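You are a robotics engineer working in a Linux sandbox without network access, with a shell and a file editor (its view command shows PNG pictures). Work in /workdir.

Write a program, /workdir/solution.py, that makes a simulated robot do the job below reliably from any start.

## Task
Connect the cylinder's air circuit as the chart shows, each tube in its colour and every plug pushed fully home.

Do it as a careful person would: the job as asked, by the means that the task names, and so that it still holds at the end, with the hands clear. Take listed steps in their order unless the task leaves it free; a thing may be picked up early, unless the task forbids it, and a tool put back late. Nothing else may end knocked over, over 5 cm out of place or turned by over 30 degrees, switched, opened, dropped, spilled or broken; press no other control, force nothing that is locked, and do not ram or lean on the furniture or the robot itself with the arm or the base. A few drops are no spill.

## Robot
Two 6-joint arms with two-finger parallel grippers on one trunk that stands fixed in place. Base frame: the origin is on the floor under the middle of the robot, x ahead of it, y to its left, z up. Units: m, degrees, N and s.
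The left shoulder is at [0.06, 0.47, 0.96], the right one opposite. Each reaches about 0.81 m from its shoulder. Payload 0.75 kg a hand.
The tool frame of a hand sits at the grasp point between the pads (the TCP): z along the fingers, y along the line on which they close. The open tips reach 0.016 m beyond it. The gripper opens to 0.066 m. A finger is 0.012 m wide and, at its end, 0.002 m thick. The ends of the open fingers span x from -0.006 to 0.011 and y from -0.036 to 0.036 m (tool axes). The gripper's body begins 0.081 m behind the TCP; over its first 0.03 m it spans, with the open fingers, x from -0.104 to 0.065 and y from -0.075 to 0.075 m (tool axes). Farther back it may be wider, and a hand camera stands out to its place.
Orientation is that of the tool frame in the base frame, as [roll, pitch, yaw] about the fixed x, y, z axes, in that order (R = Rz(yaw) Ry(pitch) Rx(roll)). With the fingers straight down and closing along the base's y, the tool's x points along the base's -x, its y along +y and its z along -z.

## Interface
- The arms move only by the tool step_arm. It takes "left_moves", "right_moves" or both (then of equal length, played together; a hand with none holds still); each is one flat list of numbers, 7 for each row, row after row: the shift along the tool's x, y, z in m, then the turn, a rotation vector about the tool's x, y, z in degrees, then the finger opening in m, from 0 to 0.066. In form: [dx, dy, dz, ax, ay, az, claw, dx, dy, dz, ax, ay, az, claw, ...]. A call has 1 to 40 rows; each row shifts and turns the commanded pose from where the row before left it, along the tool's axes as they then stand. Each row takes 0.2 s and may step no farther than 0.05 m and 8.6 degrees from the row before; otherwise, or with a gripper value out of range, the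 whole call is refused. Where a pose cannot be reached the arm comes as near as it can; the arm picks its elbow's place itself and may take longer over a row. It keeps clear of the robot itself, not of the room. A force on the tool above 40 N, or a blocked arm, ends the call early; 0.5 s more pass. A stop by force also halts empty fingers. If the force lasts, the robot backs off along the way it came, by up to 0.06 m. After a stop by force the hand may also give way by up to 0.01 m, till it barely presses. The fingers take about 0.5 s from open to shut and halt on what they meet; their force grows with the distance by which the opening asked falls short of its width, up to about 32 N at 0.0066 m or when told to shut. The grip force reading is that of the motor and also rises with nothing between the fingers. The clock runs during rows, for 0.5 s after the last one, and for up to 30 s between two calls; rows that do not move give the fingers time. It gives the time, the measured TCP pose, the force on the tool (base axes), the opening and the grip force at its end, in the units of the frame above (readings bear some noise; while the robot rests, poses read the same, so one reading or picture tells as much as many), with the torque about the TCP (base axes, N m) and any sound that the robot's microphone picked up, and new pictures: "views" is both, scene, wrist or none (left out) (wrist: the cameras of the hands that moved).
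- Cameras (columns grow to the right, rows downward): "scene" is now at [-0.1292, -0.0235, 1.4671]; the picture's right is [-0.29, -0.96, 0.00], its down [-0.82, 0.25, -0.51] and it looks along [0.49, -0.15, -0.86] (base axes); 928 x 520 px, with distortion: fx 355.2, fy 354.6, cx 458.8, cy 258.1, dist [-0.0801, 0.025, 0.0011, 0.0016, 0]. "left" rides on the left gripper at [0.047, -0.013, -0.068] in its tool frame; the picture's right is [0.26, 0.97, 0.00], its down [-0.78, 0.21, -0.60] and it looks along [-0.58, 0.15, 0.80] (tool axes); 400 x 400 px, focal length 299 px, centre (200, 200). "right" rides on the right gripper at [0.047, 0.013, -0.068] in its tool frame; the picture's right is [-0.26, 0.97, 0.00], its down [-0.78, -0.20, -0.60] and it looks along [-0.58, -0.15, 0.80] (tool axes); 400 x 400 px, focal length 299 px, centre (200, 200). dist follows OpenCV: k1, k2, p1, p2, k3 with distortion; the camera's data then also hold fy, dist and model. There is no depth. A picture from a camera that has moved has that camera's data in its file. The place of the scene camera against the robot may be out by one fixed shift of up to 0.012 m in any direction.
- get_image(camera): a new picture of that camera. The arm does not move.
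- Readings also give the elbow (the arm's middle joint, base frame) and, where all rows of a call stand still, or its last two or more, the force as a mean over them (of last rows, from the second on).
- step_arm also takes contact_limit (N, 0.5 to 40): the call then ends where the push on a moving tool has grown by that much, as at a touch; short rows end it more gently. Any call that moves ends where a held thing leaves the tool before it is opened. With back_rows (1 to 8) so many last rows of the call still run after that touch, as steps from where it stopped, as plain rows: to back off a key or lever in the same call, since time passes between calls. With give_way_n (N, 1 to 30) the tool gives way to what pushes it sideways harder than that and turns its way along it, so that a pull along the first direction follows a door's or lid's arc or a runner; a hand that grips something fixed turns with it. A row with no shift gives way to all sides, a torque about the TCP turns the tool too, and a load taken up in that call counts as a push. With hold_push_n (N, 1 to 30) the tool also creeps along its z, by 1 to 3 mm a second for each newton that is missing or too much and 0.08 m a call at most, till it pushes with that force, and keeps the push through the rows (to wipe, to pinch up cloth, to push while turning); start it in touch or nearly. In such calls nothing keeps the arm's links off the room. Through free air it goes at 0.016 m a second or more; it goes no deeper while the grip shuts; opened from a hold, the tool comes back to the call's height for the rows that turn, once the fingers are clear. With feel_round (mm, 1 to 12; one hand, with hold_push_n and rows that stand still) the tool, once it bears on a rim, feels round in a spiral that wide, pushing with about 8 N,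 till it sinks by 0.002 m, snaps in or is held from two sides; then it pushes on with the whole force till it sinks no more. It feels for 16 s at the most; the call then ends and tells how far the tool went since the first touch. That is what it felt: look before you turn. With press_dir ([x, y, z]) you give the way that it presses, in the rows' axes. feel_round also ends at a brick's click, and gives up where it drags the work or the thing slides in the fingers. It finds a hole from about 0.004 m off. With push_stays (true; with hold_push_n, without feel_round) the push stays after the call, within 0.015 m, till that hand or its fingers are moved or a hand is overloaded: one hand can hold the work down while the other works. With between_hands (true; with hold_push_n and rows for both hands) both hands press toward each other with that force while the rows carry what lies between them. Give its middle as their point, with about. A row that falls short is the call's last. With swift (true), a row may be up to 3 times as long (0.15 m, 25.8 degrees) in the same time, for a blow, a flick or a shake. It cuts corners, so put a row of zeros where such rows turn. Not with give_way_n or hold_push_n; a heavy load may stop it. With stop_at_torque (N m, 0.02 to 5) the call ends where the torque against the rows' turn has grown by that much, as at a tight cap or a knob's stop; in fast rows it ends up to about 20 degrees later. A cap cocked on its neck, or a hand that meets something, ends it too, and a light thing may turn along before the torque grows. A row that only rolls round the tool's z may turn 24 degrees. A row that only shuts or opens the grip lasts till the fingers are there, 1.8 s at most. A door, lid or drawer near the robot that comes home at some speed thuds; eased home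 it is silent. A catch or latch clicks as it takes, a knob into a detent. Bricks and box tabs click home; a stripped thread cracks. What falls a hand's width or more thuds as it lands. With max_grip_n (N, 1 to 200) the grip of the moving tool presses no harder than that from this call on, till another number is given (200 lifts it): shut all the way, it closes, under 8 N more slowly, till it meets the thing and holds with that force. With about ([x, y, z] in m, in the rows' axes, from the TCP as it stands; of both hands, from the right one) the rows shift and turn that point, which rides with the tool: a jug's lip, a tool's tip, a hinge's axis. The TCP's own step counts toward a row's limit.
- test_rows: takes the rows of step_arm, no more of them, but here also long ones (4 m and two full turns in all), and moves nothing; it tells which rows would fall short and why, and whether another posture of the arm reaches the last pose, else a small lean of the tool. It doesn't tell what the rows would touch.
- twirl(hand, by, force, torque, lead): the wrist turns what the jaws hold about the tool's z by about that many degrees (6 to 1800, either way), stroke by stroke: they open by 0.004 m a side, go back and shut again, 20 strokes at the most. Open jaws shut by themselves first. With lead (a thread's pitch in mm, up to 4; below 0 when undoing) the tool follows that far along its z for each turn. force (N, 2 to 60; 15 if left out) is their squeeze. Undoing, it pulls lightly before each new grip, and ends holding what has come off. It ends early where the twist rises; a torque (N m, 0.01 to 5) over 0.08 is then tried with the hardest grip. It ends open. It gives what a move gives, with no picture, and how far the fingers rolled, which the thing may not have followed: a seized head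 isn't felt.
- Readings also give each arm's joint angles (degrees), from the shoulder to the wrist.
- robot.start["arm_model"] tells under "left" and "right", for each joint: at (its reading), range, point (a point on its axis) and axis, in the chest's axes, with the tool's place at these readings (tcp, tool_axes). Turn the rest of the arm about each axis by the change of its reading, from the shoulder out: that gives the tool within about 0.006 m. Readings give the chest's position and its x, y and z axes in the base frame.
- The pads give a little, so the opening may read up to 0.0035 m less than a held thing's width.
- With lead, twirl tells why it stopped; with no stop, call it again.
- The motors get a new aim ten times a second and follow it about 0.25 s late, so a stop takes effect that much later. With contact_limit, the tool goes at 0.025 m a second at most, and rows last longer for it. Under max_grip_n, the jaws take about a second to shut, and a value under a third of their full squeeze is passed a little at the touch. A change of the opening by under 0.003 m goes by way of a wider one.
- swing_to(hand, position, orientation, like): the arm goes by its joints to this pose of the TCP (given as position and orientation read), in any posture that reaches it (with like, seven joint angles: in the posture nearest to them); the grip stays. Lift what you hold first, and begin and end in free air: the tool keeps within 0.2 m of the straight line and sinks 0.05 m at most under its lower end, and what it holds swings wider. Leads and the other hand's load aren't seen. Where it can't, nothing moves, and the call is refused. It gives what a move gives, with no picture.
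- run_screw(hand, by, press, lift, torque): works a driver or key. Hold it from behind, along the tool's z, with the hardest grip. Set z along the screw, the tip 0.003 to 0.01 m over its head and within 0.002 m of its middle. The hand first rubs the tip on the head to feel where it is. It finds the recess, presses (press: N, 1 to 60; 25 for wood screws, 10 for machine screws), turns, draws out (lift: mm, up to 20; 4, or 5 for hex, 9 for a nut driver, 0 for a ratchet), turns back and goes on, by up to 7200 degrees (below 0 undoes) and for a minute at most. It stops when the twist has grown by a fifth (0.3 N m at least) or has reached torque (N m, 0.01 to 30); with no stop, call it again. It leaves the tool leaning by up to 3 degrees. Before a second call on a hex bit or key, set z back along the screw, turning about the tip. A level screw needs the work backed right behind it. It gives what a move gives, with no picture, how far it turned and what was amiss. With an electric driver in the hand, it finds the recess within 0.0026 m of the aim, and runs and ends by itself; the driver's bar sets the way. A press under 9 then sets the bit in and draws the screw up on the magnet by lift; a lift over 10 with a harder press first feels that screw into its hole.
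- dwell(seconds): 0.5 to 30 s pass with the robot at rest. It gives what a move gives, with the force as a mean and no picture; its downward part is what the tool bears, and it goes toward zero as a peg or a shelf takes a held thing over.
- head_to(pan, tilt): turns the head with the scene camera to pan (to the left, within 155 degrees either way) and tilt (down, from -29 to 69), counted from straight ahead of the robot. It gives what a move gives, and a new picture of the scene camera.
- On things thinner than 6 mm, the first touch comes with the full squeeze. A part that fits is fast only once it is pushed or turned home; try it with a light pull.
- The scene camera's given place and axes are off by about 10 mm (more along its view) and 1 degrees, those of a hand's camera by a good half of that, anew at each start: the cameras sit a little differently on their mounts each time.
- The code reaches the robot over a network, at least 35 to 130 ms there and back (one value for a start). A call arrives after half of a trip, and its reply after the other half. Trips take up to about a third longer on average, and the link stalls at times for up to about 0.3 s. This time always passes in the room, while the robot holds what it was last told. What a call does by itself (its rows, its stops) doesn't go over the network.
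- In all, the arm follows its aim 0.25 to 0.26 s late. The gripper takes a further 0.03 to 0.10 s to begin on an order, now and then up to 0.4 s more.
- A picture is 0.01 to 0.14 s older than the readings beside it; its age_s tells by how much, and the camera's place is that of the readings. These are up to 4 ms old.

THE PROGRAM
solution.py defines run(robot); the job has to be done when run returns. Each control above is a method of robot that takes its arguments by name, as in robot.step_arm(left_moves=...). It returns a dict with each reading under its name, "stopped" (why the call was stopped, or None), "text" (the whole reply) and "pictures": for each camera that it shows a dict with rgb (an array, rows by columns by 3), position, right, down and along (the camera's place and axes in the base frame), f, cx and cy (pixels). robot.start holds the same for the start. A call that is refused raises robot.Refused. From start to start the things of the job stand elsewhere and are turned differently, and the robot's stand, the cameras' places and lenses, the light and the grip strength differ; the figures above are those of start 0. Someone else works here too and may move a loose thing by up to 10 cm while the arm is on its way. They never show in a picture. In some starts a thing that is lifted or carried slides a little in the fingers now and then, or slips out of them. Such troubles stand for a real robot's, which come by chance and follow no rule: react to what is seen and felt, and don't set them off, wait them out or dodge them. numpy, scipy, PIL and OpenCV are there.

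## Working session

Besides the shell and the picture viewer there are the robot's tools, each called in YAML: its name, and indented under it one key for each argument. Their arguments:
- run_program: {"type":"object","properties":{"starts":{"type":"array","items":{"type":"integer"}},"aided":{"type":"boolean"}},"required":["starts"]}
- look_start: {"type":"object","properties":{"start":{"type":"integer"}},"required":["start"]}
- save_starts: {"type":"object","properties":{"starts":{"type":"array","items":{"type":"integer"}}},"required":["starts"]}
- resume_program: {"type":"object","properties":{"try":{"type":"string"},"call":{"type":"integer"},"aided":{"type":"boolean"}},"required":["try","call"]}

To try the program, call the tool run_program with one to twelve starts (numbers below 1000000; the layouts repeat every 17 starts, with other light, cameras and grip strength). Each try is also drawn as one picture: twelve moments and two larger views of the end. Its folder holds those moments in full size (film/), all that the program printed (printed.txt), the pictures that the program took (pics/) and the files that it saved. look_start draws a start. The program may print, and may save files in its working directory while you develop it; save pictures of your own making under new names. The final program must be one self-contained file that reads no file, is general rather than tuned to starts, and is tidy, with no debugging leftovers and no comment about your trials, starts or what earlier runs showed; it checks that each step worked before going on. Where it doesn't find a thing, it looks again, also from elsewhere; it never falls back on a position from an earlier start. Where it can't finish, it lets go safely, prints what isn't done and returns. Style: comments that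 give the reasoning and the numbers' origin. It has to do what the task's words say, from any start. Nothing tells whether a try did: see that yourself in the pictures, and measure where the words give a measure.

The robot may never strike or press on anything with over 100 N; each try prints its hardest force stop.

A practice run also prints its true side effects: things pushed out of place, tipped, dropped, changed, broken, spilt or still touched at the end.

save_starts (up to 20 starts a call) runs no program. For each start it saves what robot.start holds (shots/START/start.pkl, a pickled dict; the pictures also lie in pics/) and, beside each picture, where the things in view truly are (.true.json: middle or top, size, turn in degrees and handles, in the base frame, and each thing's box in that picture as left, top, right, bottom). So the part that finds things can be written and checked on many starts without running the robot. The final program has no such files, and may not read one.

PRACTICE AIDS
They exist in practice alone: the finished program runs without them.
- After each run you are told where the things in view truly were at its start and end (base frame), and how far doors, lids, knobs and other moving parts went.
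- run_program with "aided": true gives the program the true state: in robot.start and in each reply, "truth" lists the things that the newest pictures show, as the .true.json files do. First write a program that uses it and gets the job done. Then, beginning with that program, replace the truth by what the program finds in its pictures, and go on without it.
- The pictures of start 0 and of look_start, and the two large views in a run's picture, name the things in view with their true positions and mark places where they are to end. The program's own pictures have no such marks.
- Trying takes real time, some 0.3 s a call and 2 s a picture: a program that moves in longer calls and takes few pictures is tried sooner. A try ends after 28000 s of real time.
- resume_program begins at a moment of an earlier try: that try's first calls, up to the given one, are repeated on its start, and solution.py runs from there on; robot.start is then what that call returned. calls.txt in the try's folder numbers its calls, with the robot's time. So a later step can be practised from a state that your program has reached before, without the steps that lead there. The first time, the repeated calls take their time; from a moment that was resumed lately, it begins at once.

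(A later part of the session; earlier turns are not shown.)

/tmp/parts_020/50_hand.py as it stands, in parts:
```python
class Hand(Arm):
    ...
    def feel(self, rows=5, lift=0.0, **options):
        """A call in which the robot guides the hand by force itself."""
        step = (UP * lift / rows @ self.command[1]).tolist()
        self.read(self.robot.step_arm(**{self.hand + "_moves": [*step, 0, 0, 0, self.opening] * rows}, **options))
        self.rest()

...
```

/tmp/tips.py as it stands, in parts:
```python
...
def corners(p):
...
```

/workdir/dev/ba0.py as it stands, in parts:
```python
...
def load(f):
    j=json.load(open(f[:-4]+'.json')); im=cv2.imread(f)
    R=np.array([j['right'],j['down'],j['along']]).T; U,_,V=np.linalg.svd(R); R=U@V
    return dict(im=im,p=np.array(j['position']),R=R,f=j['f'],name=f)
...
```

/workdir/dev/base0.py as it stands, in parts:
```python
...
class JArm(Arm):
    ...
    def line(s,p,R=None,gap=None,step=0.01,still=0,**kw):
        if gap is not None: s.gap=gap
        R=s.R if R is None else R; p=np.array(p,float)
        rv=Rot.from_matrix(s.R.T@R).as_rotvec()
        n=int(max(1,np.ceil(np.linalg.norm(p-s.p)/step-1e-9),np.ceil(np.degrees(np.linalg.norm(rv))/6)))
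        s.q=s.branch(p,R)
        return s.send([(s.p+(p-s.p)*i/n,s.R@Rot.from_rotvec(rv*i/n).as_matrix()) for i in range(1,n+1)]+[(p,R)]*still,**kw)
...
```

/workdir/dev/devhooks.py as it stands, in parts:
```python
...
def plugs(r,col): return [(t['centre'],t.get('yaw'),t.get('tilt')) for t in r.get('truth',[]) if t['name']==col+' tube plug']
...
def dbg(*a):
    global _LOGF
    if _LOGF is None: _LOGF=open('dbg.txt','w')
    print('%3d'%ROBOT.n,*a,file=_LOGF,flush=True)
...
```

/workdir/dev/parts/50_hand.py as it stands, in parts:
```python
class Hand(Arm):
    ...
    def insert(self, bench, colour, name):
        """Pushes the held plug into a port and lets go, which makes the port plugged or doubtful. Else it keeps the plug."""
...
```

```bash
cd /workdir && cat > /tmp/reg.py <<'E'
import sys; sys.argv=['x','023','024']; sys.path.insert(0,'/workdir/dev')
from ins import rows
import numpy as np
R=[r for r in rows if r['felt'] is not None]
for h in ('left','right'):
    S=[r for r in R if r['snap'] and r['h']==h]
    T=np.array([r['touch'] for r in S]); F=np.array([r['felt'] for r in S])
    A=np.c_[np.ones(len(T)),T[:,2]]
    print(h,len(S),'felt ahead ~ touch z',np.linalg.lstsq(A,F[:,0],rcond=None)[0].round(2),'corr %.2f'%np.corrcoef(T[:,2],F[:,0])[0,1],'felt mean',F.mean(0).round(1),F.std(0).round(1),'feltz~touchz',np.linalg.lstsq(A,F[:,2],rcond=None)[0].round(2))
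    print(' dt',np.percentile([r['dt'] for r in S],[10,50,90]))
T=np.array([r['touch'] for r in R]); ok=np.array([r['snap'] for r in R]); dt=np.array([r['dt'] for r in R])
for k,name,edges in ((0,'ahead',[-9,0,0.7,1.4,2,9]),(1,'aside',[-9,-1,0,1,9]),(2,'z',[-9,-2.5,-1.5,-0.5,0.5,9])):
    print(name,[(a,b,int(((T[:,k]>=a)&(T[:,k]<b)).sum()),round(1-ok[(T[:,k]>=a)&(T[:,k]<b)].mean(),2),round(float(np.median(dt[(T[:,k]>=a)&(T[:,k]<b)&ok])),1)) for a,b in zip(edges,edges[1:])])
print('fails'); 
for r in R:
    if not r['snap']: print(r['run'],r['n'],r['h'],r['port'],r['m'],r['touch'].round(1),r['felt'].round(1),'sl',r['sl'])
E
python3 /tmp/reg.py; echo; for r in runs/02[234]_*; do grep -A12 'hand over' $r/dbg.txt | grep -m3 'yaw -180' | cut -c1-70 | sed "s/^/${r#runs/} /"; done
```

```text
left 87 felt ahead ~ touch z [3.43 0.07] corr 0.05 felt mean [ 3.3  0.5 -9.1] [2.1 1.  2. ] feltz~touchz [-8.55  0.44]
 dt [ 3.66  8.7  17.5 ]
right 115 felt ahead ~ touch z [ 1.62 -0.09] corr -0.06 felt mean [ 1.7 -0.2 -9.2] [2.  0.9 1.8] feltz~touchz [-8.44  0.59]
 dt [ 4.7   7.8  16.82]
ahead [(-9, 0, 16, np.float64(0.06), 6.5), (0, 0.7, 56, np.float64(0.16), 11.3), (0.7, 1.4, 72, np.float64(0.08), 8.0), (1.4, 2, 53, np.float64(0.09), 7.5), (2, 9, 37, np.float64(0.3), 7.8)]
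aside [(-9, -1, 16, np.float64(0.06), 11.3), (-1, 0, 105, np.float64(0.12), 8.9), (0, 1, 95, np.float64(0.15), 7.4), (1, 9, 18, np.float64(0.22), 7.0)]
z [(-9, -2.5, 49, np.float64(0.12), 8.9), (-2.5, -1.5, 58, np.float64(0.03), 9.7), (-1.5, -0.5, 65, np.float64(0.08), 7.4), (-0.5, 0.5, 25, np.float64(0.32), 7.8), (0.5, 9, 37, np.float64(0.3), 7.1)]
fails
023_start107 392 right B [0.67, 0.6, 0.58] [-0.6  1.1 -0.7] [ 0.3 -0.8 -8.5] sl 62.0
023_start109 155 left C [0.63, 0.62, 0.06] [ 2.2  0.9 -1.2] [  6.5   7.7 -12.7] sl 56.0
023_start110 142 right M2 [0.52, 0.47, 0.35] [0.4 0.2 1.3] [ 2.4 -0.3 -8.6] sl 70.0
023_start110 206 right M2 [0.32, 0.29, 0.15] [ 1.5 -0.3 -0.8] [  6.8   9.9 -19.9] sl 61.0
023_start110 256 right M2 [0.31, 0.43, 0.44] [ 1.3 -0.8  0.1] [  5.1  -7.5 -12.5] sl 59.0
023_start110 276 right M2 [0.69, 0.4, 0.22] [ 0.3 -1.1 -3. ] [ -0.   -0.1 -11.4] sl 72.0
023_start110 369 right M2 [0.36, 0.23, 0.17] [ 0.1  0.3 -2.4] [  3.    9.8 -21.5] sl 60.0
023_start110 457 right M2 [0.54, 0.26, 0.17] [2.6 1.2 2.6] [ 6.8  3.4 -9.1] sl 68.0
023_start110 495 right M2 [0.76, 0.51, 0.19] [ 0.9 -0.1 -3.9] [  2.5   0.2 -11.6] sl 62.0
023_start110 864 right M1 [0.58, 0.56, 0.58] [ 1.9  0.5 -0.3] [  4.5   8.7 -12.9] sl 59.0
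023_start110 887 right M1 [0.6, 0.45, 0.4] [ 2.2 -0.6  0.7] [  8.4   2.1 -12.7] sl 65.0
023_start112 85 right R [0.61, 0.54, 0.23] [2.8 0.6 1.7] [  6.5  -0.5 -10.3] sl 58.0
023_start112 107 right R [0.49, 0.27, 0.05] [ 0.5  0.  -3. ] [  4.3   2.6 -19. ] sl 69.0
023_start15 261 left M4 [0.43, 0.5, 0.58] [ 1.1  0.2 -1.1] [ -4.4   2.5 -14.7] sl 58.0
023_start15 284 left M4 [0.69, 0.52, 0.23] [ 0.6  1.6 -0.3] [ 1.8  1.5 -9.9] sl 53.0
023_start15 308 left M4 [0.2, 0.34, 0.19] [ 0.4 -0.1 -3.4] [-16.2  -3.4 -11. ] sl 85.0
023_start15 472 right P2 [0.64, 0.43, 0.08] [1.3 0.4 0.8] [-1.3 -8.4 -7.1] sl 59.0
023_start16 685 right P2 [0.63, 0.53, 0.53] [1.7 0.4 1.8] [1.7 1.1 1.2] sl 72.0
023_start16 1425 right M1 [0.68, 0.67, 0.44] [ 2.4 -0.5 -0.2] [  7.5   7.7 -13.5] sl 56.0
023_start3 219 left P2 [0.43, 0.39, 0.45] [ 1.6 -0.5 -2.1] [ 4.9  0.9 -8.7] sl 63.0
023_start3 242 left P2 [0.47, 0.34, 0.31] [ 3.8 -0.   1.7] [ 4.9 -0.2 -6.6] sl 68.0
023_start3 406 left A [0.54, 0.45, 0.42] [1.7 0.3 0.4] [ -6.   -0.4 -14.9] sl 60.0
024_start110 313 left A [0.57, 0.46, 0.45] [2.1 0.6 1.5] [ 5.5  1.6 -7.7] sl 67.0
024_start111 93 right R [0.41, 0.45, 0.3] [ 1.4 -1.  -0.2] [ -5.3 -10.6 -12.3] sl 58.0
024_start113 85 right R [0.62, 0.61, 0.56] [ 0.6  2.6 -0.5] [  6.6   7.  -11.8] sl 59.0
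024_start114 345 left P1 [0.53, 0.59, 0.62] [ 2.4 -0.9  1.7] [ 11.1   6.9 -12.6] sl 56.0
024_start114 361 left P1 [0.58, 0.58, 0.56] [ 2.5 -0.2  2.3] [  4.3   9.9 -12.4] sl 51.0
024_start114 377 left P1 [0.64, 0.62, 0.63] [2.5 0.6 0.6] [  5.6  11.1 -13.5] sl 49.0
024_start119 118 right M2 [0.59, 0.29, 0.3] [ 0.3  0.1 -3.8] [  1.9   0.6 -10.6] sl 53.0
024_start15 87 right R [0.68, 0.17, 0.03] [ 0.5 -0.1 -3.3] [  3.8  -3.9 -15. ] sl 61.0
024_start15 108 right R [0.35, 0.2, 0.0] [ 0.9 -0.2 -0.3] [ -3.4 -16.6 -10.1] sl 70.0
024_start16 359 right P2 [0.63, 0.59, 0.55] [ 2.4  0.9 -1. ] [  6.8   4.3 -13. ] sl 64.0

022_start0  32   near 1.07 0.50 [24.7 60.1 -9.2] yaw -180->-85 pitch -85
022_start13  31   near 1.12 0.52 [16.1 72.   3.5] yaw -180->-111 pitch -82
022_start13 121   near 1.11 0.46 [44.  38.7  0.4] yaw -180->-57 pitch -81
022_start16 553   near 1.13 0.47 [ -3.4 -57.2  10.1] yaw -180->126 pitch -87
023_start103  47   near 1.06 0.44 [18.8 60.3  3.2] yaw -180->50 pitch -77
023_start104  50   near 1.13 0.51 [36.6 48.7 -6.6] yaw -180->9 pitch -88
023_start106  47   near 1.24 0.53 [ 2.4 48.8  3.7] yaw -180->-8 pitch -88
023_start107  48   near 1.05 0.47 [23.2 76.4 -6. ] yaw -180->-71 pitch -84
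023_start108  47   near 0.97 0.49 [28.9 78.6 -8.5] yaw -180->-61 pitch -85
023_start109  49   near 1.15 0.56 [13.2 69.4  3.1] yaw -180->23 pitch -86
023_start110  49   near 1.08 0.50 [17.5 68.7  0.3] yaw -180->-97 pitch -84
023_start111  48   near 1.01 0.53 [23.6 75.4 -1.2] yaw -180->43 pitch -78
023_start112  51   near 1.03 0.50 [20.1 69.2  2.6] yaw -180->-95 pitch -84
023_start112 318   near 1.10 0.54 [ 22.6 -53.8  -4.9] yaw -180->130 pitch -83
023_start112 405   near 1.12 0.54 [ 23.2 -25.7  -9.9] yaw -180->102 pitch -86
023_start15  51   near 1.05 0.49 [ 4.1 91.9 11.5] yaw -180->-108 pitch -84
023_start15  83   near 1.10 0.48 [ 1.6 83.7  3.4] yaw -180->-116 pitch -85
023_start16 108   near 1.01 0.28 [-32.   65.3  13.6] yaw -180->97 pitch -36
023_start16 131   near 1.25 0.52 [22.4 36.4 -9. ] yaw -180->-118 pitch -84
023_start16 862   near 1.06 0.45 [ -0.9 -64.9   9.1] yaw -180->86 pitch -86
023_start3 184   near 0.83 0.46 [ 33.6 -91.    9. ] yaw -180->125 pitch -86
024_start110  49   near 1.11 0.47 [24.7 70.  -3.6] yaw -180->27 pitch -88
024_start111  51   near 1.06 0.52 [23.5 65.9  2. ] yaw -180->-89 pitch -80
024_start113  48   near 1.15 0.49 [16.6 74.7  1.8] yaw -180->-103 pitch -86
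024_start114  48   near 1.10 0.45 [-12.3  98.1  13.9] yaw -180->-120 pitch -89
024_start114  93   near 1.10 0.43 [-17.5  90.4  19.5] yaw -180->-60 pitch -89
024_start115  49   near 0.98 0.51 [18.6 68.1  5.3] yaw -180->-60 pitch -84
024_start115 147   near 1.15 0.47 [13.9 59.9 12.1] yaw -180->-94 pitch -88
024_start116  48   near 1.02 0.52 [41.2 52.8  0.6] yaw -180->-47 pitch -85
024_start119  52   near 1.11 0.52 [27.9 48.2 -9.3] yaw -180->-93 pitch -84
024_start15  51   near 1.08 0.51 [ 4.9 80.9  4.6] yaw -180->-130 pitch -84
024_start3 185   near 0.84 0.45 [ 28.5 -82.9  11. ] yaw -180->106 pitch -86
```

```bash
cd /workdir && python3 - <<'E'
import glob,pickle,collections,re
C=collections.Counter()
for d in sorted(glob.glob('runs/02[0-4]_start*')):
    try: L=pickle.load(open(d+'/log.pkl','rb'))
    except Exception: continue
    for n,name,kw,r in L:
        if r.get('stopped'):
            s=re.sub(r'[-\d.]+','#',r['stopped'])[:110]; C[s]+=1
            if 'sank' not in s and 'force' not in s and 'snap' not in s: print(d,n,r['stopped'][:120])
        if r.get('heard'): C['heard '+str(r['heard'])]+=1
for k,v in C.most_common(): print(v,k)
E
python3 - <<'E'
# did the held plug jump in the fingers between two looks with no push between them?
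import glob
for d in sorted(glob.glob('/workdir/runs/02[34]_start*')):
    last=None
    for l in open(d+'/dbg.txt'):
        w=l.split()
        if len(w)>1 and w[1] in('MOVE','touch','down','near','missed'): last=None
        if len(w)>1 and w[1]=='held' and float(w[2])>0.35:
            cur=[float(w[w.index(k)+1]) for k in('ahead','deep','slant')]
            if last and (abs(cur[0]-last[0])>1.5 or abs(cur[1]-last[1])>2.5 or abs(cur[2]-last[2])>8): print(d[14:],w[0],last,cur)
            last=cur
E
```

```text
runs/022_start16 312 stopped in row 16 (right hand): the held thing left the tool; the commanded pose is now the measured one
runs/022_start16 370 stopped in row 15 (right hand): the held thing left the tool; the commanded pose is now the measured one
runs/023_start107 103 stopped in row 1 (right hand): the held thing left the tool; the commanded pose is now the measured one
266 heard snap
141 stopped in row # (right hand): it sank and bears again, or is held from two sides; the commanded pose is now t
91 stopped in row # (left hand): it sank and bears again, or is held from two sides; the commanded pose is now th
9 stopped in row # (left hand): the force on the tool passed its limit at # N (the readings are from after the s
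4 heard thud
3 stopped in row # (right hand): the held thing left the tool; the commanded pose is now the measured one
3 heard thud, thud
2 stopped in row # (right hand): the force on the tool passed its limit at # N (the readings are from after the 
023_start107 320 [3.5, 3.5, 56.0] [4.1, -0.6, 66.0]
023_start107 322 [4.1, -0.6, 66.0] [3.4, 3.4, 60.0]
023_start107 352 [5.0, -0.4, 67.0] [4.2, 4.9, 65.0]
023_start108 146 [4.1, -1.9, 60.0] [3.1, -12.3, 65.0]
023_start108 148 [3.1, -12.3, 65.0] [3.3, 0.0, 55.0]
023_start108 150 [3.3, 0.0, 55.0] [2.9, -8.0, 67.0]
023_start108 152 [2.9, -8.0, 67.0] [4.6, -10.1, 57.0]
023_start108 154 [4.6, -10.1, 57.0] [3.2, -6.0, 64.0]
023_start108 156 [3.2, -6.0, 64.0] [2.7, -9.1, 67.0]
023_start108 158 [2.7, -9.1, 67.0] [4.4, -9.1, 57.0]
023_start108 178 [2.3, -12.7, 58.0] [1.2, -0.4, 57.0]
023_start108 237 [3.2, 3.2, 61.0] [3.3, -1.9, 68.0]
023_start108 269 [2.6, 4.4, 61.0] [4.7, 5.1, 59.0]
023_start108 343 [4.3, 2.7, 59.0] [3.7, 5.6, 58.0]
023_start108 373 [4.3, 0.4, 61.0] [4.0, -3.5, 66.0]
023_start108 375 [4.0, -3.5, 66.0] [3.9, 1.7, 60.0]
023_start110 199 [2.2, 1.1, 64.0] [1.8, 4.2, 61.0]
023_start110 221 [0.6, 4.4, 75.0] [-0.2, 1.8, 72.0]
023_start110 271 [0.2, -1.6, 67.0] [0.9, 2.9, 66.0]
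023_start110 452 [-0.2, 3.0, 65.0] [0.1, 6.6, 68.0]
023_start110 601 [-0.3, -6.4, 63.0] [-0.5, -0.8, 57.0]
023_start110 694 [4.9, -4.6, 60.0] [3.4, 3.2, 58.0]
023_start110 751 [3.2, 4.8, 55.0] [4.0, -0.1, 62.0]
023_start110 785 [2.3, 4.8, 58.0] [3.3, -2.0, 60.0]
023_start110 817 [2.5, 4.2, 56.0] [2.8, 0.6, 60.0]
023_start110 821 [2.5, 2.5, 56.0] [3.0, -4.7, 65.0]
023_start112 465 [2.0, 6.2, 57.0] [2.7, -2.9, 49.0]
023_start16 402 [2.0, 4.8, 55.0] [2.5, 1.5, 57.0]
023_start16 433 [2.5, 5.0, 54.0] [3.2, 2.4, 60.0]
023_start16 435 [3.2, 2.4, 60.0] [2.4, 5.2, 53.0]
023_start16 679 [2.1, 5.2, 65.0] [0.7, 1.5, 72.0]
023_start16 693 [1.5, 3.9, 61.0] [2.2, 0.6, 67.0]
023_start16 891 [-1.8, 1.1, 59.0] [-1.9, -3.2, 66.0]
023_start16 893 [-1.9, -3.2, 66.0] [-1.9, 2.0, 54.0]
023_start16 897 [-1.6, 0.2, 59.0] [-1.9, -4.5, 63.0]
023_start16 963 [5.6, -0.9, 61.0] [4.8, 4.4, 55.0]
023_start16 1310 [4.3, 0.3, 63.0] [3.9, 4.1, 58.0]
023_start16 1312 [3.9, 4.1, 58.0] [4.3, -2.1, 64.0]
023_start16 1314 [4.3, -2.1, 64.0] [3.9, 2.7, 55.0]
023_start3 259 [1.7, 3.4, 73.0] [0.9, 0.3, 64.0]
024_start110 81 [2.7, 5.2, 59.0] [3.4, 2.1, 64.0]
024_start110 139 [4.4, 4.0, 54.0] [5.3, -0.5, 60.0]
024_start110 268 [3.4, 5.4, 55.0] [4.5, -0.1, 62.0]
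024_start110 303 [3.3, 4.5, 56.0] [4.2, -1.8, 65.0]
024_start110 360 [2.1, 4.7, 59.0] [2.5, 0.6, 61.0]
024_start113 192 [1.3, 4.7, 55.0] [1.8, 0.6, 64.0]
024_start119 194 [6.3, 5.0, 55.0] [5.5, 2.8, 64.0]
024_start16 260 [4.3, 4.7, 54.0] [4.8, 1.6, 59.0]
024_start3 252 [6.5, -0.1, 59.0] [6.1, -5.7, 72.0]
024_start3 254 [6.1, -5.7, 72.0] [6.5, -1.1, 61.0]
```

```bash
cd /workdir/dev && rm -rf /tmp/parts_024 && cp -r parts /tmp/parts_024 && cp -r parts /workdir/dev/parts_024 && cat > parts/10_geometry.py <<'E'
"""Connects the cylinder's air circuit: five tubes, each plug pushed into its port until it snaps.

The scene camera finds the board, the chart and the loose plugs. Neither it nor the arms' readings are exact
enough for a 6 mm bore. So a hand's camera measures each plug before and after the grasp, the plug is steered to
its port in that same camera's pictures, and the last millimetre is found by feel.

A tube's first plug is carried so that its other plug comes to lie where it can be grasped well. A plug that lies
badly for the arm that reaches its port is first handed over in mid-air, or laid down elsewhere. After each step
the bench is looked at anew, and what has not worked is tried in another way.

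Units are m, degrees and N, in the base frame unless stated. Costs have no unit; they only rank choices.
"""

from collections import namedtuple
from itertools import product

import cv2
import numpy as np
from scipy.optimize import least_squares
from scipy.spatial.transform import Rotation

# ---------------------------------------------------------------------------------------------------- Geometry

UP = np.array([0.0, 0.0, 1.0])
NO_TURN = np.eye(3)


def unit(v):
    return v / np.linalg.norm(v, axis=-1, keepdims=True)


def distance(a, b):
    return np.linalg.norm(a - b)


def rot_y(degrees):
    c, s = np.cos(np.radians(degrees)), np.sin(np.radians(degrees))
    return np.array([[c, 0, s], [0, 1, 0], [-s, 0, c]])


def rot_z(degrees):
    c, s = np.cos(np.radians(degrees)), np.sin(np.radians(degrees))
    return np.array([[c, -s, 0], [s, c, 0], [0, 0, 1]])


def rot_about(vector):
    """Rotation matrix of a rotation vector in radians."""
    return cv2.Rodrigues(np.asarray(vector, float))[0]


def rot_vector(matrix):
    """Rotation vector, in radians, of a rotation matrix."""
    return cv2.Rodrigues(matrix)[0].ravel()


def bearing(v):
    return np.degrees(np.arctan2(v[1], v[0]))


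def heading(degrees):
    return rot_z(degrees)[:, 0]


def at_height(point, height):
    return np.r_[point[:2], height]


def angle_between(a, b):
    return np.degrees(np.arccos(np.clip(unit(a) @ unit(b), -1, 1)))


def leaning(azimuth, lean):
    """Tool axes with the fingers leaning from straight down toward an azimuth, camera underneath."""
    return rot_z(azimuth) @ rot_y(180 - lean)


E
cat > parts/20_arm.py <<'E'
# ---------------------------------------------------------------------------------------------------- The arms

# Link lengths and joint ranges, from robot.start["arm_model"]; its third joint is fixed and left out.
UPPER_ARM, ELBOW_CRANK, FOREARM, WRIST_TO_TCP = 0.3059, 11.31, 0.300, 0.1997
SHOULDER = {"left": np.array([0.06, 0.47, 0.96]), "right": np.array([0.06, -0.47, 0.96])}
MIRROR = {"left": np.array([-1, 1, 1, -1, 1, -1]), "right": np.ones(6)}
JOINT_LOW = np.array([-170, -98, 24, -168, -100, -170])
JOINT_HIGH = np.array([170, 67, 168, 168, 121, 170])
# How stiff the joints are, in N m per radian: the ratio of their torque to their lag behind the aim.
STIFFNESS = np.array([290, 230, 200, 40, 140, 40.0])
# Just under what step_arm allows for a row, and the most rows in a call.
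ROW_SHIFT, ROW_TURN, MOST_ROWS = 0.049, 8.5, 40
WIDE_OPEN = 0.066


def forward(hand, joints):
    """TCP, tool axes and wrist at these joint angles."""
    q = joints * MIRROR[hand]
    axes = rot_z(q[0])
    elbow = SHOULDER[hand] + (axes @ rot_y(q[1] + ELBOW_CRANK))[:, 2] * UPPER_ARM
    axes = axes @ rot_y(q[1] + q[2])
    wrist = elbow + axes[:, 2] * FOREARM
    axes = axes @ rot_z(q[3]) @ rot_y(q[4]) @ rot_z(q[5])
    return wrist + axes[:, 2] * WRIST_TO_TCP, axes, wrist


def inverse(hand, place, axes, near=None):
    """Joint angles for a pose, of the two wrist postures the one nearer to `near`; None if out of reach."""
    reach = place - axes[:, 2] * WRIST_TO_TCP - SHOULDER[hand]
    d = np.linalg.norm(reach)
    if not 0.05 < d < UPPER_ARM + FOREARM:
        return None
    bend = np.degrees(np.arccos((d * d - UPPER_ARM**2 - FOREARM**2) / (2 * UPPER_ARM * FOREARM)))
    rise = np.degrees(np.arccos(reach[2] / d) - np.arccos((d * d + UPPER_ARM**2 - FOREARM**2) / (2 * d * UPPER_ARM)))
    m = (rot_z(bearing(reach)) @ rot_y(rise + bend)).T @ axes
    roll, pitch = bearing(m[:, 2]), np.degrees(np.arccos(np.clip(m[2, 2], -1, 1)))
    spin = bearing(((rot_z(roll) @ rot_y(pitch)).T @ m)[:, 0])
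    found = []
    for wrist in ((roll, pitch, spin), (roll + 180, -pitch, spin + 180)):
        q = np.array([bearing(reach), rise - ELBOW_CRANK, bend + ELBOW_CRANK, *wrist]) * MIRROR[hand]
        q[3:] = (q[3:] + 180) % 360 - 180
        if np.all((JOINT_LOW <= q) & (q <= JOINT_HIGH)):
            found.append(q)
    near = np.zeros(6) if near is None else near
    return min(found, key=lambda q: np.abs(q - near)[3:].sum() + abs(q[3]), default=None)


def jacobian(hand, joints):
    """Shift of the TCP (rows 0-2) and turn of the tool (rows 3-5) for each radian of each joint."""
    place, axes, _ = forward(hand, joints)
    columns = []
    for step in np.eye(6) * 0.01:
        p, a, _ = forward(hand, joints + step)
        columns.append(np.r_[p - place, rot_vector(a @ axes.T)] / np.radians(0.01))
    return np.array(columns).T


def with_wrist_fixed(hand, joints, place):
    """These joint angles with the first three changed so that the TCP is at `place`."""
    q = joints.copy()
    for _ in range(12):
        miss = place - forward(hand, q)[0]
        if np.linalg.norm(miss) < 1e-5:
            break
        q[:3] += np.clip(np.degrees(np.linalg.lstsq(jacobian(hand, q)[:3, :3], miss, rcond=0.02)[0]), -8, 8)
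        q = np.clip(q, JOINT_LOW, JOINT_HIGH)
    return q


class Arm:
    """One arm, moved by its joints so that their friction and give can be allowed for.

    A joint only starts to turn once its aim leads it by the friction's dead band. So each aim
    is the wanted angle, plus that lead toward the side the joint is to turn to, plus a bias
    (sag and the like) that is learned from where each free move came to rest.
    """

    def __init__(self, robot, hand):
        self.robot, self.hand = robot, hand
        self.bias, self.side = np.zeros(6), np.zeros(6)
        # A plug snaps as it latches, and pops if it is torn out again.
        self.snapped = self.popped = False
        self.wanted = self.joint_readings(robot.start)
        self.read(robot.start)
        self.opening = self.gap
        self.command, self.aim, self.command_known = (self.place, self.axes), self.joints, True

    def joint_readings(self, reply):
        return np.delete(reply[self.hand + "_joint angles"], 2).astype(float)

    def read(self, reply):
        hand, self.reply = self.hand, reply
        self.snapped |= "snap" in str(reply.get("heard"))
        self.popped |= "pop" in str(reply.get("heard"))
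        self.place = np.array(reply[hand + "_position"])
        self.axes = Rotation.from_euler("xyz", reply[hand + "_orientation"], degrees=True).as_matrix()
        self.gap = reply[hand + "_finger_gap"]
        self.force, self.moment = np.array(reply[hand + "_force"]), np.array(reply[hand + "_moment"])
        q = self.joint_readings(reply)
        # With the wrist nearly straight its two roll joints trade angles freely; that is no error.
        if np.abs(q - self.wanted)[[3, 5]].max() < 15:
            q[[3, 5]] = self.wanted[[3, 5]]
        # The joint readings are rounded to 0.1 degrees, 1 mm at the hand; the TCP's reading is finer.
        self.joints = with_wrist_fixed(hand, q, self.place)

    def azimuth_to(self, point):
        return bearing(point - SHOULDER[self.hand])

    def dead_band(self, joints):
        """Lag at which each joint starts to turn, in degrees; the shoulder's grows with the arm's weight on it."""
        lever = np.linalg.norm((forward(self.hand, joints)[2] - SHOULDER[self.hand])[:2])
        return np.array([0.1, 2.1 * lever, 0.25, 0.0, 0.15, 0.0])

    def send(self, aims):
        """Plays joint aims as rows of step_arm; False if the robot stopped early.

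        The robot rounds rows to 0.1 mm and 0.01 degrees. They are rounded here first, so that
        the commanded pose, from which each row starts, stays known.
        """
        rows = []
        place, axes = self.command
        for aim in aims:
            goal, goal_axes, _ = forward(self.hand, aim)
            angle = np.degrees(np.linalg.norm(rot_vector(axes.T @ goal_axes)))
            for to_go in range(int(1 + max(distance(goal, place) / ROW_SHIFT, angle / ROW_TURN)), 0, -1):
                shift = np.round((goal - place) @ axes / to_go, 4)
                turn = np.round(np.degrees(rot_vector(axes.T @ goal_axes)) / to_go, 2)
                rows.append([*shift, *turn, self.opening])
                place, axes = place + axes @ shift, axes @ rot_about(np.radians(turn))
        self.command, self.aim = (place, axes), aims[-1]
        for first in range(0, len(rows), MOST_ROWS):
            moves = [float(x) for row in rows[first:first + MOST_ROWS] for x in row]
            self.read(self.robot.step_arm(**{self.hand + "_moves": moves}))
            if self.reply["stopped"] or "out of reach" in self.reply["text"]:
                self.rest()
                return False
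        return True

    def set_fingers(self, opening, rows=1):
        self.opening = opening
        self.send([self.aim] * rows)

    def wait(self, seconds):
        self.read(self.robot.dwell(seconds=seconds))

    def rest(self):
        """After a move that the robot ended by itself, its command is where the hand is."""
        self.wanted = self.joint_readings(self.reply)
        self.command, self.aim = (self.place, self.axes), self.joints

    def feel_round(self):
        """Lets the robot feel for a hole under the hand. If that ends without a stop, the command is left unknown."""
        moves = {self.hand + "_moves": [0, 0, 0, 0, 0, 0, self.opening] * 5}
        down = -UP @ self.command[1]
        self.read(self.robot.step_arm(**moves, hold_push_n=5, feel_round=4, press_dir=down.tolist()))
        self.rest()
        self.command_known = bool(self.reply["stopped"])

    def resume(self):
        """Takes up free movement from where the hand is. An unknown command is guessed, until a swing sets it."""
        self.wanted = self.joints
        if not self.command_known:
            self.aim = self.joints + self.bias
            self.command = forward(self.hand, self.aim)[:2]

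    def swing(self, joints):
        """Goes to these joint angles by an absolute command, which also clears what error the rows have summed up."""
        place, axes, _ = forward(self.hand, joints + self.bias)
        orientation = Rotation.from_matrix(axes).as_euler("xyz", degrees=True)
        try:
            reply = self.robot.swing_to(hand=self.hand, position=place.tolist(), orientation=orientation.tolist(),
                                        like=np.insert(joints, 2, 0).tolist())
        except self.robot.Refused:
            return
        self.wanted = joints
        self.read(reply)
        self.command, self.aim, self.command_known = (place, axes), joints + self.bias, True
        if reply["stopped"]:
            self.rest()

    def follow(self, path, press=None):
        """Moves through joint angles. With `press` (N) the hand may meet something, and bears down on it that hard."""
        aims, anchor = [], self.joints.copy()
        for q in path:
            # Steps that move the hand by less than about 0.5 mm are not worth reversing a joint for.
            turning = np.abs(q - anchor) > [0.03, 0.12, 0.06, 0.1, 0.1, 0.1]
            self.side[turning] = np.sign(q - anchor)[turning]
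            anchor[turning] = q[turning]
            aims.append(q + self.bias + self.side * self.dead_band(q))
        if press:
            aims[-1] = aims[-1] - np.degrees(jacobian(self.hand, path[-1])[2] * press / STIFFNESS)
        self.wanted = path[-1]
        done = self.send(aims)
        if done and press is None and self.command_known:
            self.bias = np.clip(self.bias + (self.wanted - self.joints) * [1, 1, 1, 0, 0.5, 0], -3, 3)
        return done

    def bear(self, upward, lever, sway=0.0):
        """Shifts the aim so that the hand, touching at `lever` from the TCP, is pushed up with this force.

        The arm is far stiffer along its reach than up and down, so an aim that merely lies lower would
        also push sideways. Friction still leaves some 8 N of side force unknown; a sideways push
        of `sway` N that goes round twice passes through the point where there is none.
        """
        j = jacobian(self.hand, self.joints)

        def lead(force, moment):
            return np.degrees(j.T @ np.r_[force, moment] / STIFFNESS)

        turning = np.linalg.solve(j[:3, :3], -UP) * np.sign(upward)
        friction = np.r_[np.tanh(2 * turning), 0, 0, 0] * self.dead_band(self.joints)
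        centre = self.aim + friction + lead(self.force - UP * upward, self.moment - np.cross(lever, UP * upward))
        # The circle swells and dies away, and is narrower across the arm, where there is less friction.
        reach = rot_z(self.azimuth_to(self.place))
        circle = [reach @ (heading(60 * i) * [1, 0.6, 0]) * sway * min(1, i / 2, (14 - i) / 3)
                  for i in range(15 if sway else 1)]
        return self.send([centre + lead(force, np.cross(lever, force)) for force in circle])

    def path_to(self, place, goal, start, step):
        """Joint path on which the TCP goes straight to `place` while the wrist turns evenly to its angles in `goal`."""
        q, path = start, []
        begin, wrist = forward(self.hand, start)[0], start[3:].copy()
        n = int(1 + max(distance(place, begin) / step, distance(goal[3:], wrist) / 6))
        for i in range(1, n + 1):
            q = np.r_[q[:3], wrist + (goal[3:] - wrist) * i / n]
            q = with_wrist_fixed(self.hand, q, begin + (place - begin) * i / n)
            path.append(q)
        return path

    def pursue(self, plan):
        """Follows the path that `plan` gives, planning anew if the robot breaks off where the wrist is straight."""
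        for _ in range(5):
            path = plan()
            if path and self.follow(path):
                return True
            if not path or self.reply["stopped"]:
                break
        return False

    def travel(self, place, axes, step=0.025):
        """Straight to a pose, by `step` a row. False if it is not reached."""
        def plan():
            goal = inverse(self.hand, place, axes, self.joints)
            return None if goal is None else self.path_to(place, goal, self.joints, step)

        return self.pursue(plan)

    def nearby(self, place, turn=(0, 0, 0)):
        """Joint angles for a place close by, with the tool turned a little from how it was last wanted.

        The solution is damped and cares little for yaw, as the wrist is often nearly straight, where it cannot yaw.
        """
        q, weights = self.wanted.copy(), np.array([1, 1, 1, 0.1, 0.1, 0.02])
        axes = rot_about(turn) @ forward(self.hand, q)[1]
        for _ in range(3):
            j = jacobian(self.hand, q) * weights[:, None]
            p, a, _ = forward(self.hand, q)
            miss = np.r_[place - p, rot_vector(axes @ a.T)] * weights
            q += np.degrees(np.linalg.solve(j.T @ j + 0.02**2 * np.eye(6), j.T @ miss))
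        return with_wrist_fixed(self.hand, np.clip(q, JOINT_LOW, JOINT_HIGH), place)

    def settle(self, place, across=0.0007, height=0.0015):
        """Small moves until the TCP reads within these distances of `place`. False if the hand runs into something."""
        for _ in range(5):
            miss = place - self.place
            if np.hypot(*miss[:2]) < across and abs(miss[2]) < height:
                break
            # Reversing the shoulder for a small error of height would spoil more than it mends.
            self.follow([self.nearby(place - UP * miss[2] * (abs(miss[2]) < height))])
            # Friction alone reads as up to 15 N.
            if self.reply["stopped"] or self.force[2] > 15:
                return False
        return True


E
cat > parts/30_bench.py <<'E'
# ---------------------------------------------------------------------------------------------------- The bench

# The circuit on the chart: tube colour and its two ports. M is the main valve, P the push-button valve,
# A and B the distributor, C and R the cylinder's ends. Far ports come first, so that no tube arches in their way.
CIRCUIT = [("red", "R", "M2"), ("red", "C", "M4"), ("yellow", "M14", "P2"), ("blue", "P1", "A"), ("blue", "M1", "B")]
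PORT_COLOUR = {name: colour for colour, *ports in CIRCUIT for name in ports}

# The board is one fixed assembly, square to the bench; only its place varies. Its measures, from the hand
# cameras' pictures, are in mm from the top of port M14: ports as (x, y), parts as (x0, x1, y0, y1, top).
TABLE, PORT_TOP = 0.740, 0.791
PORTS = {name: np.array([x, y, 0]) / 1000 for name, (x, y) in {
    "M14": (0, 0), "M1": (-26, -64), "M4": (26, -42), "M2": (26, -88), "C": (140, 69), "R": (140, -51),
    "P2": (50, 102), "P1": (50, 144), "B": (-35, 114), "A": (-35, 164)}.items()}
PARTS = {name: np.array(box) / 1000 for name, box in {
    "plate": (-100, 173, -135, 220, -35), "valve": (-56, 42, -109, 17, -13), "silencers": (-78, -56, -92, -35, -18),
    "button valve": (17, 66, 77, 205, -13), "button": (34, 66, 170, 202, 10), "distributor": (-63, -17, 88, 185, -13),
    "hose": (-92, -63, 170, 186, -15), "cylinder": (112, 150, -110, 88, -13)}.items()}
BOARD_MIDDLE, PARTS_TOP = np.array([0.04, 0.04, 0]), PORT_TOP - 0.013
COLLAR_RADIUS, BORE_RING_RADIUS = 0.0075, 0.0039

# The chart is 0.42 m wide and leans back by 30 degrees, whose tangent is 0.57.
CHART_HALF_WIDTH, CHART_LEAN = 0.21, 0.57
# The robot's own deck, with the margin that test_rows keeps from it.
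DECK_FRONT, DECK_TOP = 0.178, 0.86

# A plug is a coloured sleeve, a hex nut and a stem, measured in the hand cameras' pictures. Its middle is where
# sleeve and nut meet, and its tip lies TIP ahead of that.
SLEEVE, PLUG_RADIUS, TIP, STEM = 0.018, 0.0063, 0.020, 0.012
SLEEVE_CENTRE = 0.0095
# A tube lets its free plug lie this far from the port of the other. Held up, that plug hangs below and ahead.
TETHER, HANGS_BELOW, HANGS_AHEAD = 0.31, 0.33, 0.06
# The two corners of a finger's end in the tool frame, the one on the camera's side first.
FINGERTIP = np.array([[0.0072, 0, 0.016], [-0.0022, 0, 0.016]])

Plug = namedtuple("Plug", "middle tip")


def sleeve_of(plug):
    return plug.middle - plug.tip * SLEEVE_CENTRE


def lie_alike(a, b):
    """Whether two sightings are of one plug that has not moved, within the scene camera's scatter."""
    return distance(a.middle, b.middle) < 0.012 and angle_between(a.tip, b.tip) < 30


def hand_points(hand, opening):
    """Points on the outside of a hand, in its tool frame; the first eight are the fingertips' corners.

    In order: the wedge-shaped fingers, the camera, the fingers' rail, the gripper's motor and the wrist.
    """
    def box(xs, ys, zs):
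        return list(product(xs, ys, zs))

    points = []
    for share in (0, 0.15, 0.3, 0.5, 0.75, 1):
        x, y = FINGERTIP[:, 0] + np.array([0.024, -0.027]) * share, opening / 2 + 0.002 + 0.028 * share
        points += box(x, (-y, -opening / 2, opening / 2, y), [FINGERTIP[0, 2] - 0.074 * share])
    camera = -0.013 if hand == "left" else 0.013
    points += box((0.04, 0.065), camera + np.array([-0.012, 0, 0.012]), (-0.068, -0.09))
    points += box((-0.02, 0.02), np.linspace(-0.075, 0.075, 11), (-0.081, -0.108))
    points += box((-0.12, -0.1, -0.08, -0.05), (-0.02, -0.007, 0.007, 0.02), (-0.107, -0.13, -0.15))
    points += box((-0.035, 0.035), (-0.035, 0, 0.035), (-0.13, -0.16, -0.19, -0.22))
    return np.array(points)


class Bench:
    """Where the board is, which ports are plugged, and how high things stand on the bench."""

    def __init__(self, origin, chart, chart_yaw, plugged=()):
        self.origin, self.chart, self.chart_yaw, self.plugged = origin, chart, chart_yaw, set(plugged)
        # Ports in which a plug may stand without being latched.
        self.doubtful = set()
        # Grasps that have failed, each with its plug.
        self.missed = []

    def port(self, name):
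        return self.origin + PORTS[name]

    def anchor(self, ports):
        """The one of a tube's ports that is plugged already, or None."""
        return next((name for name in ports if name in self.plugged), None)

    def fixed_colour(self, colour):
        """Points on what might be taken for a lying plug of this colour: seated plugs, collars, the supply hose."""
        seated = [self.port(name) + UP * height for name in self.plugged for height in (0.013, 0.021)
                  if PORT_COLOUR[name] == colour]
        if colour != "blue":
            return seated
        hose = [self.origin + np.array([x, 178, z]) / 1000 for x, z in ((-66, -22), (-75, -22), (-84, -24), (-87, -32))]
        return seated + [self.port(name) - UP * 0.003 for name in PORTS] + hose

    def height(self, points, margin=0.0):
        """Top of what stands under each point or within `margin` of it."""
        ports = [(x - 0.008, x + 0.008, y - 0.008, y + 0.008, 0.035 * (name in self.plugged))
                 for name, (x, y, _) in PORTS.items()]
        x0, x1, y0, y1, top = np.array([*PARTS.values(), *ports]).T
        x, y = np.moveaxis(points[..., None, :2] - self.origin[:2], -1, 0)
        wide = np.asarray(margin)[..., None]
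        over = (x0 - wide < x) & (x < x1 + wide) & (y0 - wide < y) & (y < y1 + wide)
        # The chart's place is only known to 0.01 m.
        behind, along, _ = np.moveaxis((points - self.chart) @ rot_z(self.chart_yaw), -1, 0)
        chart = TABLE + (behind + margin + 0.01) / CHART_LEAN * (np.abs(along) < CHART_HALF_WIDTH + margin + 0.01)
        deck = DECK_TOP * (points[..., 0] < DECK_FRONT + margin)
        return np.maximum.reduce([np.where(over, PORT_TOP + top, TABLE).max(-1), chart, deck])

    def is_open_table(self, point):
        """Whether a point is clear of board and chart, and 0.07 m or more from the bench's front and side edges."""
        x, y, _ = point - self.origin - BOARD_MIDDLE
        return x > -0.2 and abs(y) < 0.47 and self.height(point, 0.03) <= TABLE

    def clearance(self, hand, place, axes, opening, slack=0.003):
        """Least height of the hand, its fingertips apart, over what is within `slack` of it.

        The hand's orientation may be off by some 5 degrees, so the slack grows by 0.08 of the distance from the TCP.
        """
        local = hand_points(hand, opening)[8:]
        points = place + local @ axes.T
        return (points[:, 2] - self.height(points, slack + 0.08 * np.linalg.norm(local, axis=1))).min()


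E
cat > parts/35_plan.py <<'E'
# ---------------------------------------------------------------------------------------------------- Planning

# The fingers' slant to a plug, the best first. At the port it is also their lean from upright.
# Below 50 the gripper's motor meets the table at the grasp; above 66 the camera no longer sees the port.
PLUGGING_SLANTS = (55, 52, 58, 61, 64, 66)
# This leaves 7 mm on either side of the sleeve.
GRASP_OPENING = 0.026
# Where there is no room for that, a plug can still be fetched out with the fingers less open: by its sleeve,
# by the tube right behind it or by its stem. As (along, opening, the slants that keep the fingers off the rest).
TIGHT_GRIPS = ((0, 0.019, (75, 90, 105)), (-0.019, 0.014, (75, 90)), (0.0255, 0.014, (90, 105)))
# What it costs that there is no grasp at all: more than the most awkward one.
NO_GRASP = 12

# `flipped` has the camera on the side of the plug's tube. `swing` is how far the hand is turned off the plug's
# direction; the closing pads bring the plug into line. `roll` leans the hand to one side. `along` moves the
# grasp from the sleeve toward the tip, and `slack` is the room kept beside the fingers.
Grasp = namedtuple("Grasp", "cost hand slant flipped swing roll along opening slack",
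                   defaults=(False, 0, 0, 0, GRASP_OPENING, 0.003))
# A way to hold a plug, whatever its place.
Way = namedtuple("Way", "cost hand slant flipped")
# A hand, the port it plugs into, the ways to hold the plug for that, and where the tube's other plug is to lie.
Route = namedtuple("Route", "cost hand port ways site")

# Ways to hold a plug that is only handed over, and ways to hold one that is only laid somewhere better.
LIFTING_WAYS = [Way(abs(slant - 65) / 15, hand, slant, False) for hand in SHOULDER for slant in (65, 55, 75, 90)]
CARRYING_WAYS = [Way(abs(slant - 90) / 15, hand, slant, flipped) for hand in SHOULDER
                 for flipped, slants in ((False, (90, 75, 105, 60)), (True, (90, 75, 105))) for slant in slants]


def ways_of(hand, ways):
    return [way for way in ways if way.hand == hand]


def within_reach(hand, place, axes):
    """Whether the arm reaches a pose with some degrees of each joint to spare for the small moves that follow."""
    q, spare = inverse(hand, place, axes), np.array([5, 3, 6, 8, 5, 8])
    return q is not None and np.all((JOINT_LOW + spare <= q) & (q <= JOINT_HIGH - spare))


def seat(slant, flipped=False):
    """A plug, in the tool frame, that is well gripped with the fingers at `slant` to it.

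    The fingertips reach past its axis by nearly its radius, and stay 3 mm behind the nut:
    gripped by the nut, which is wider than the sleeve, a plug pivots at a light touch.
    """
    s, c = np.sin(np.radians(slant)), np.cos(np.radians(slant))
    tip, below = np.array([[s, 0, c], [-c, 0, s]]) * [-1 if flipped else 1, 1, 1]
    return Plug(tip * ((FINGERTIP @ tip).max() + 0.003) + below * ((FINGERTIP @ below).max() - 0.0057), tip)


def approach(bench, hand, name, slant):
    """Azimuth from which this hand has room to push a plug into a port at this slant, or None.

    If it can, the wrist stays bent by 10 degrees: when it is straight, feeling for the bore sets it spinning.
    """
    port = bench.port(name)
    for least_bend, turn in product((10, 0), (0, -6, 6, -12, 12, -18, 18)):
        azimuth = bearing(port - SHOULDER[hand]) + turn
        axes = leaning(azimuth, slant)
        place = port + UP * (TIP - STEM) - axes @ seat(slant).middle
        if (within_reach(hand, place, axes) and within_reach(hand, place + UP * 0.06, axes)
                and abs(inverse(hand, place, axes)[4]) >= least_bend
                and bench.clearance(hand, place, axes, GRASP_OPENING) > 0.006):
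            return azimuth
    return None


def plugging_ways(bench, name):
    """The ways to hold a plug in which it can go straight on into this port."""
    return [Way(abs(slant - PLUGGING_SLANTS[0]) / 5, hand, slant, False)
            for hand, slant in product(SHOULDER, PLUGGING_SLANTS) if approach(bench, hand, name, slant) is not None]


def grasp_pose(plug, grasp):
    """TCP and tool axes for a grasp of this plug."""
    tip = rot_z(grasp.swing) @ plug.tip
    above = rot_about(tip * np.radians(grasp.roll)) @ unit(UP - tip * tip[2])
    s, c = np.sin(np.radians(grasp.slant)), np.cos(np.radians(grasp.slant))
    z, x = c * tip - s * above, (s * tip + c * above) * (-1 if grasp.flipped else 1)
    axes = np.c_[x, np.cross(z, x), z]
    return plug.middle + plug.tip * grasp.along - axes @ seat(grasp.slant, grasp.flipped).middle, axes


def can_grasp(bench, plug, grasp):
    """Whether a grasp, and the look from above it, are in reach, with only the fingertips near the bench."""
    place, axes = grasp_pose(plug, grasp)
    if not all(within_reach(grasp.hand, place + UP * height, axes) for height in (0, 0.07)):
        return False
    fingertips = place + hand_points(grasp.hand, grasp.opening)[:8] @ axes.T
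    return ((fingertips[:, 2] - bench.height(fingertips, grasp.slack)).min() > -0.004
            and bench.clearance(grasp.hand, place, axes, grasp.opening, grasp.slack) > 0.003 + max(grasp.slack, 0))


def tight_grasps(ways):
    """Grasps for a cramped place. As a last resort the fingers may brush the board: they are wedges, and give."""
    choices = product(ways, (0, -12, 12), (0, -12, 12, -24, 24), TIGHT_GRIPS, (0.002, 0, -0.003))
    return [Grasp(way.cost + 5 + abs(swing) / 8 + abs(roll) / 12 - 1500 * slack, *way[1:], swing, roll, *grip, slack)
            for way, swing, roll, (*grip, slants), slack in choices if way.slant in slants]


def best_grasp(bench, plug, ways, rolls=(0, -8, 8), tight=False):
    """The most forgiving grasp, held in one of these ways, that is in reach and clear; or None."""
    choices = [Grasp(way.cost + (swing / 12) ** 2 + abs(roll) / 5, *way[1:], swing, roll)
               for way, swing, roll in product(ways, (0, -10, 10, -20, 20, -28, 28), rolls)]
    if tight:
        choices += tight_grasps(ways)
    missed = [old for where, old in bench.missed if lie_alike(where, plug)]

    def cost(new):
        """A grasp much like one that has failed here gives way to others."""
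        return new.cost + 3 * sum((old.hand, old.along, old.opening) == (new.hand, new.along, new.opening)
                                  and abs(old.swing - new.swing) + abs(old.slant - new.slant) <= 10 for old in missed)

    possible = (grasp for grasp in sorted(choices, key=cost) if can_grasp(bench, plug, grasp))
    return next((grasp._replace(cost=cost(grasp)) for grasp in possible), None)


def turned(plug, degrees):
    return Plug(plug.middle, rot_z(degrees) @ plug.tip)


def grasp_cost(bench, plug, ways):
    grasp = best_grasp(bench, plug, ways, rolls=(0,))
    return grasp.cost if grasp else NO_GRASP


def hanging_pose(hand, point):
    """TCP and azimuth from which a tube's free plug hangs at this point."""
    azimuth = bearing(point - SHOULDER[hand])
    return point - heading(azimuth) * HANGS_AHEAD + UP * HANGS_BELOW, azimuth


def landing(site):
    """Where to set a free plug down, to be dragged to a site; dragging turns it to point away from its port."""
    return site.middle + site.tip * 0.05


def over_landing(site):
    """Where the free plug hangs before it comes down aslant, so that it topples with its tip away from the port."""
    return landing(site) + site.tip * 0.035 + UP * 0.045


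def can_hang(hand, site):
    place, azimuth = hanging_pose(hand, over_landing(site))
    axes = leaning(azimuth, PLUGGING_SLANTS[0])
    return all(within_reach(hand, place + UP * height, axes) for height in (-0.03, 0.02))


def tail_sites(bench, anchor, ways, radius):
    """Where, at this distance from port `anchor` and pointing away from it, a plug is grasped in one of these ways.

    Gives (cost, plug), the best first. A plug only lands near where it is aimed, and turned by
    some 25 degrees, so each site counts by its surroundings.
    """
    def cost(site):
        if not (bench.is_open_table(site.middle) and bench.is_open_table(landing(site))):
            return NO_GRASP
        return np.mean([grasp_cost(bench, turned(site, turn), ways) for turn in (-25, 0, 25)])

    centre = at_height(bench.port(anchor), TABLE + PLUG_RADIUS)
    sites = [Plug(centre + heading(a) * radius, heading(a)) for a in range(0, 360, 10)]
    costs = np.array([cost(site) for site in sites])
    around = (np.roll(costs, 1) + 2 * costs + np.roll(costs, -1)) / 4
    return [(around[i], sites[i]) for i in np.argsort(around) if costs[i] < NO_GRASP]


def resting_sites(bench, anchor, ways):
    """Like tail_sites, for a plug that a hand lays down. That of a loose tube goes beside the board, pointing at it."""
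    if anchor:
        return tail_sites(bench, anchor, ways, TETHER - 0.03)
    centre = at_height(bench.origin + BOARD_MIDDLE, TABLE + PLUG_RADIUS)
    sites = [Plug(centre + [x, 0.25 * side, 0], heading(turn - 90 * side))
             for side, x, turn in product((-1, 1), (-0.09, -0.04, 0.01), (-25, 0, 25))]
    rated = [(grasp_cost(bench, site, ways), site) for site in sites]
    return sorted((pair for pair in rated if pair[0] < NO_GRASP), key=lambda pair: pair[0])


def laying_site(bench, sites, way):
    """The best of these sites, turned a little if need be, at which a plug held in this way can be laid; or None."""
    rated = [(cost + abs(turn) / 8, turned(site, turn)) for cost, site in sites for turn in (0, -15, 15, -30, 30)]
    rated.sort(key=lambda pair: pair[0])
    return next((pair for pair in rated if can_grasp(bench, pair[1], Grasp(*way))), None)


def routes(bench, ports):
    """The routes that a tube's next plug can take."""
    free, found = [name for name in ports if name not in bench.plugged], []
    for name in free:
        ways, sites = plugging_ways(bench, name), [(0, None)]
        for other in set(free) - {name}:
            after = Bench(bench.origin, bench.chart, bench.chart_yaw, bench.plugged | {name})
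            sites = tail_sites(after, name, plugging_ways(after, other), TETHER)
        for hand in SHOULDER:
            best = next(((cost, site) for cost, site in sites if site is None or can_hang(hand, site)), None)
            if best and ways_of(hand, ways):
                found.append(Route(best[0], hand, name, ways_of(hand, ways), best[1]))
    return found


E
awk 'length>120{print FILENAME": "FNR": "length}' parts/[123]*.py
```

```text
(no output)
```

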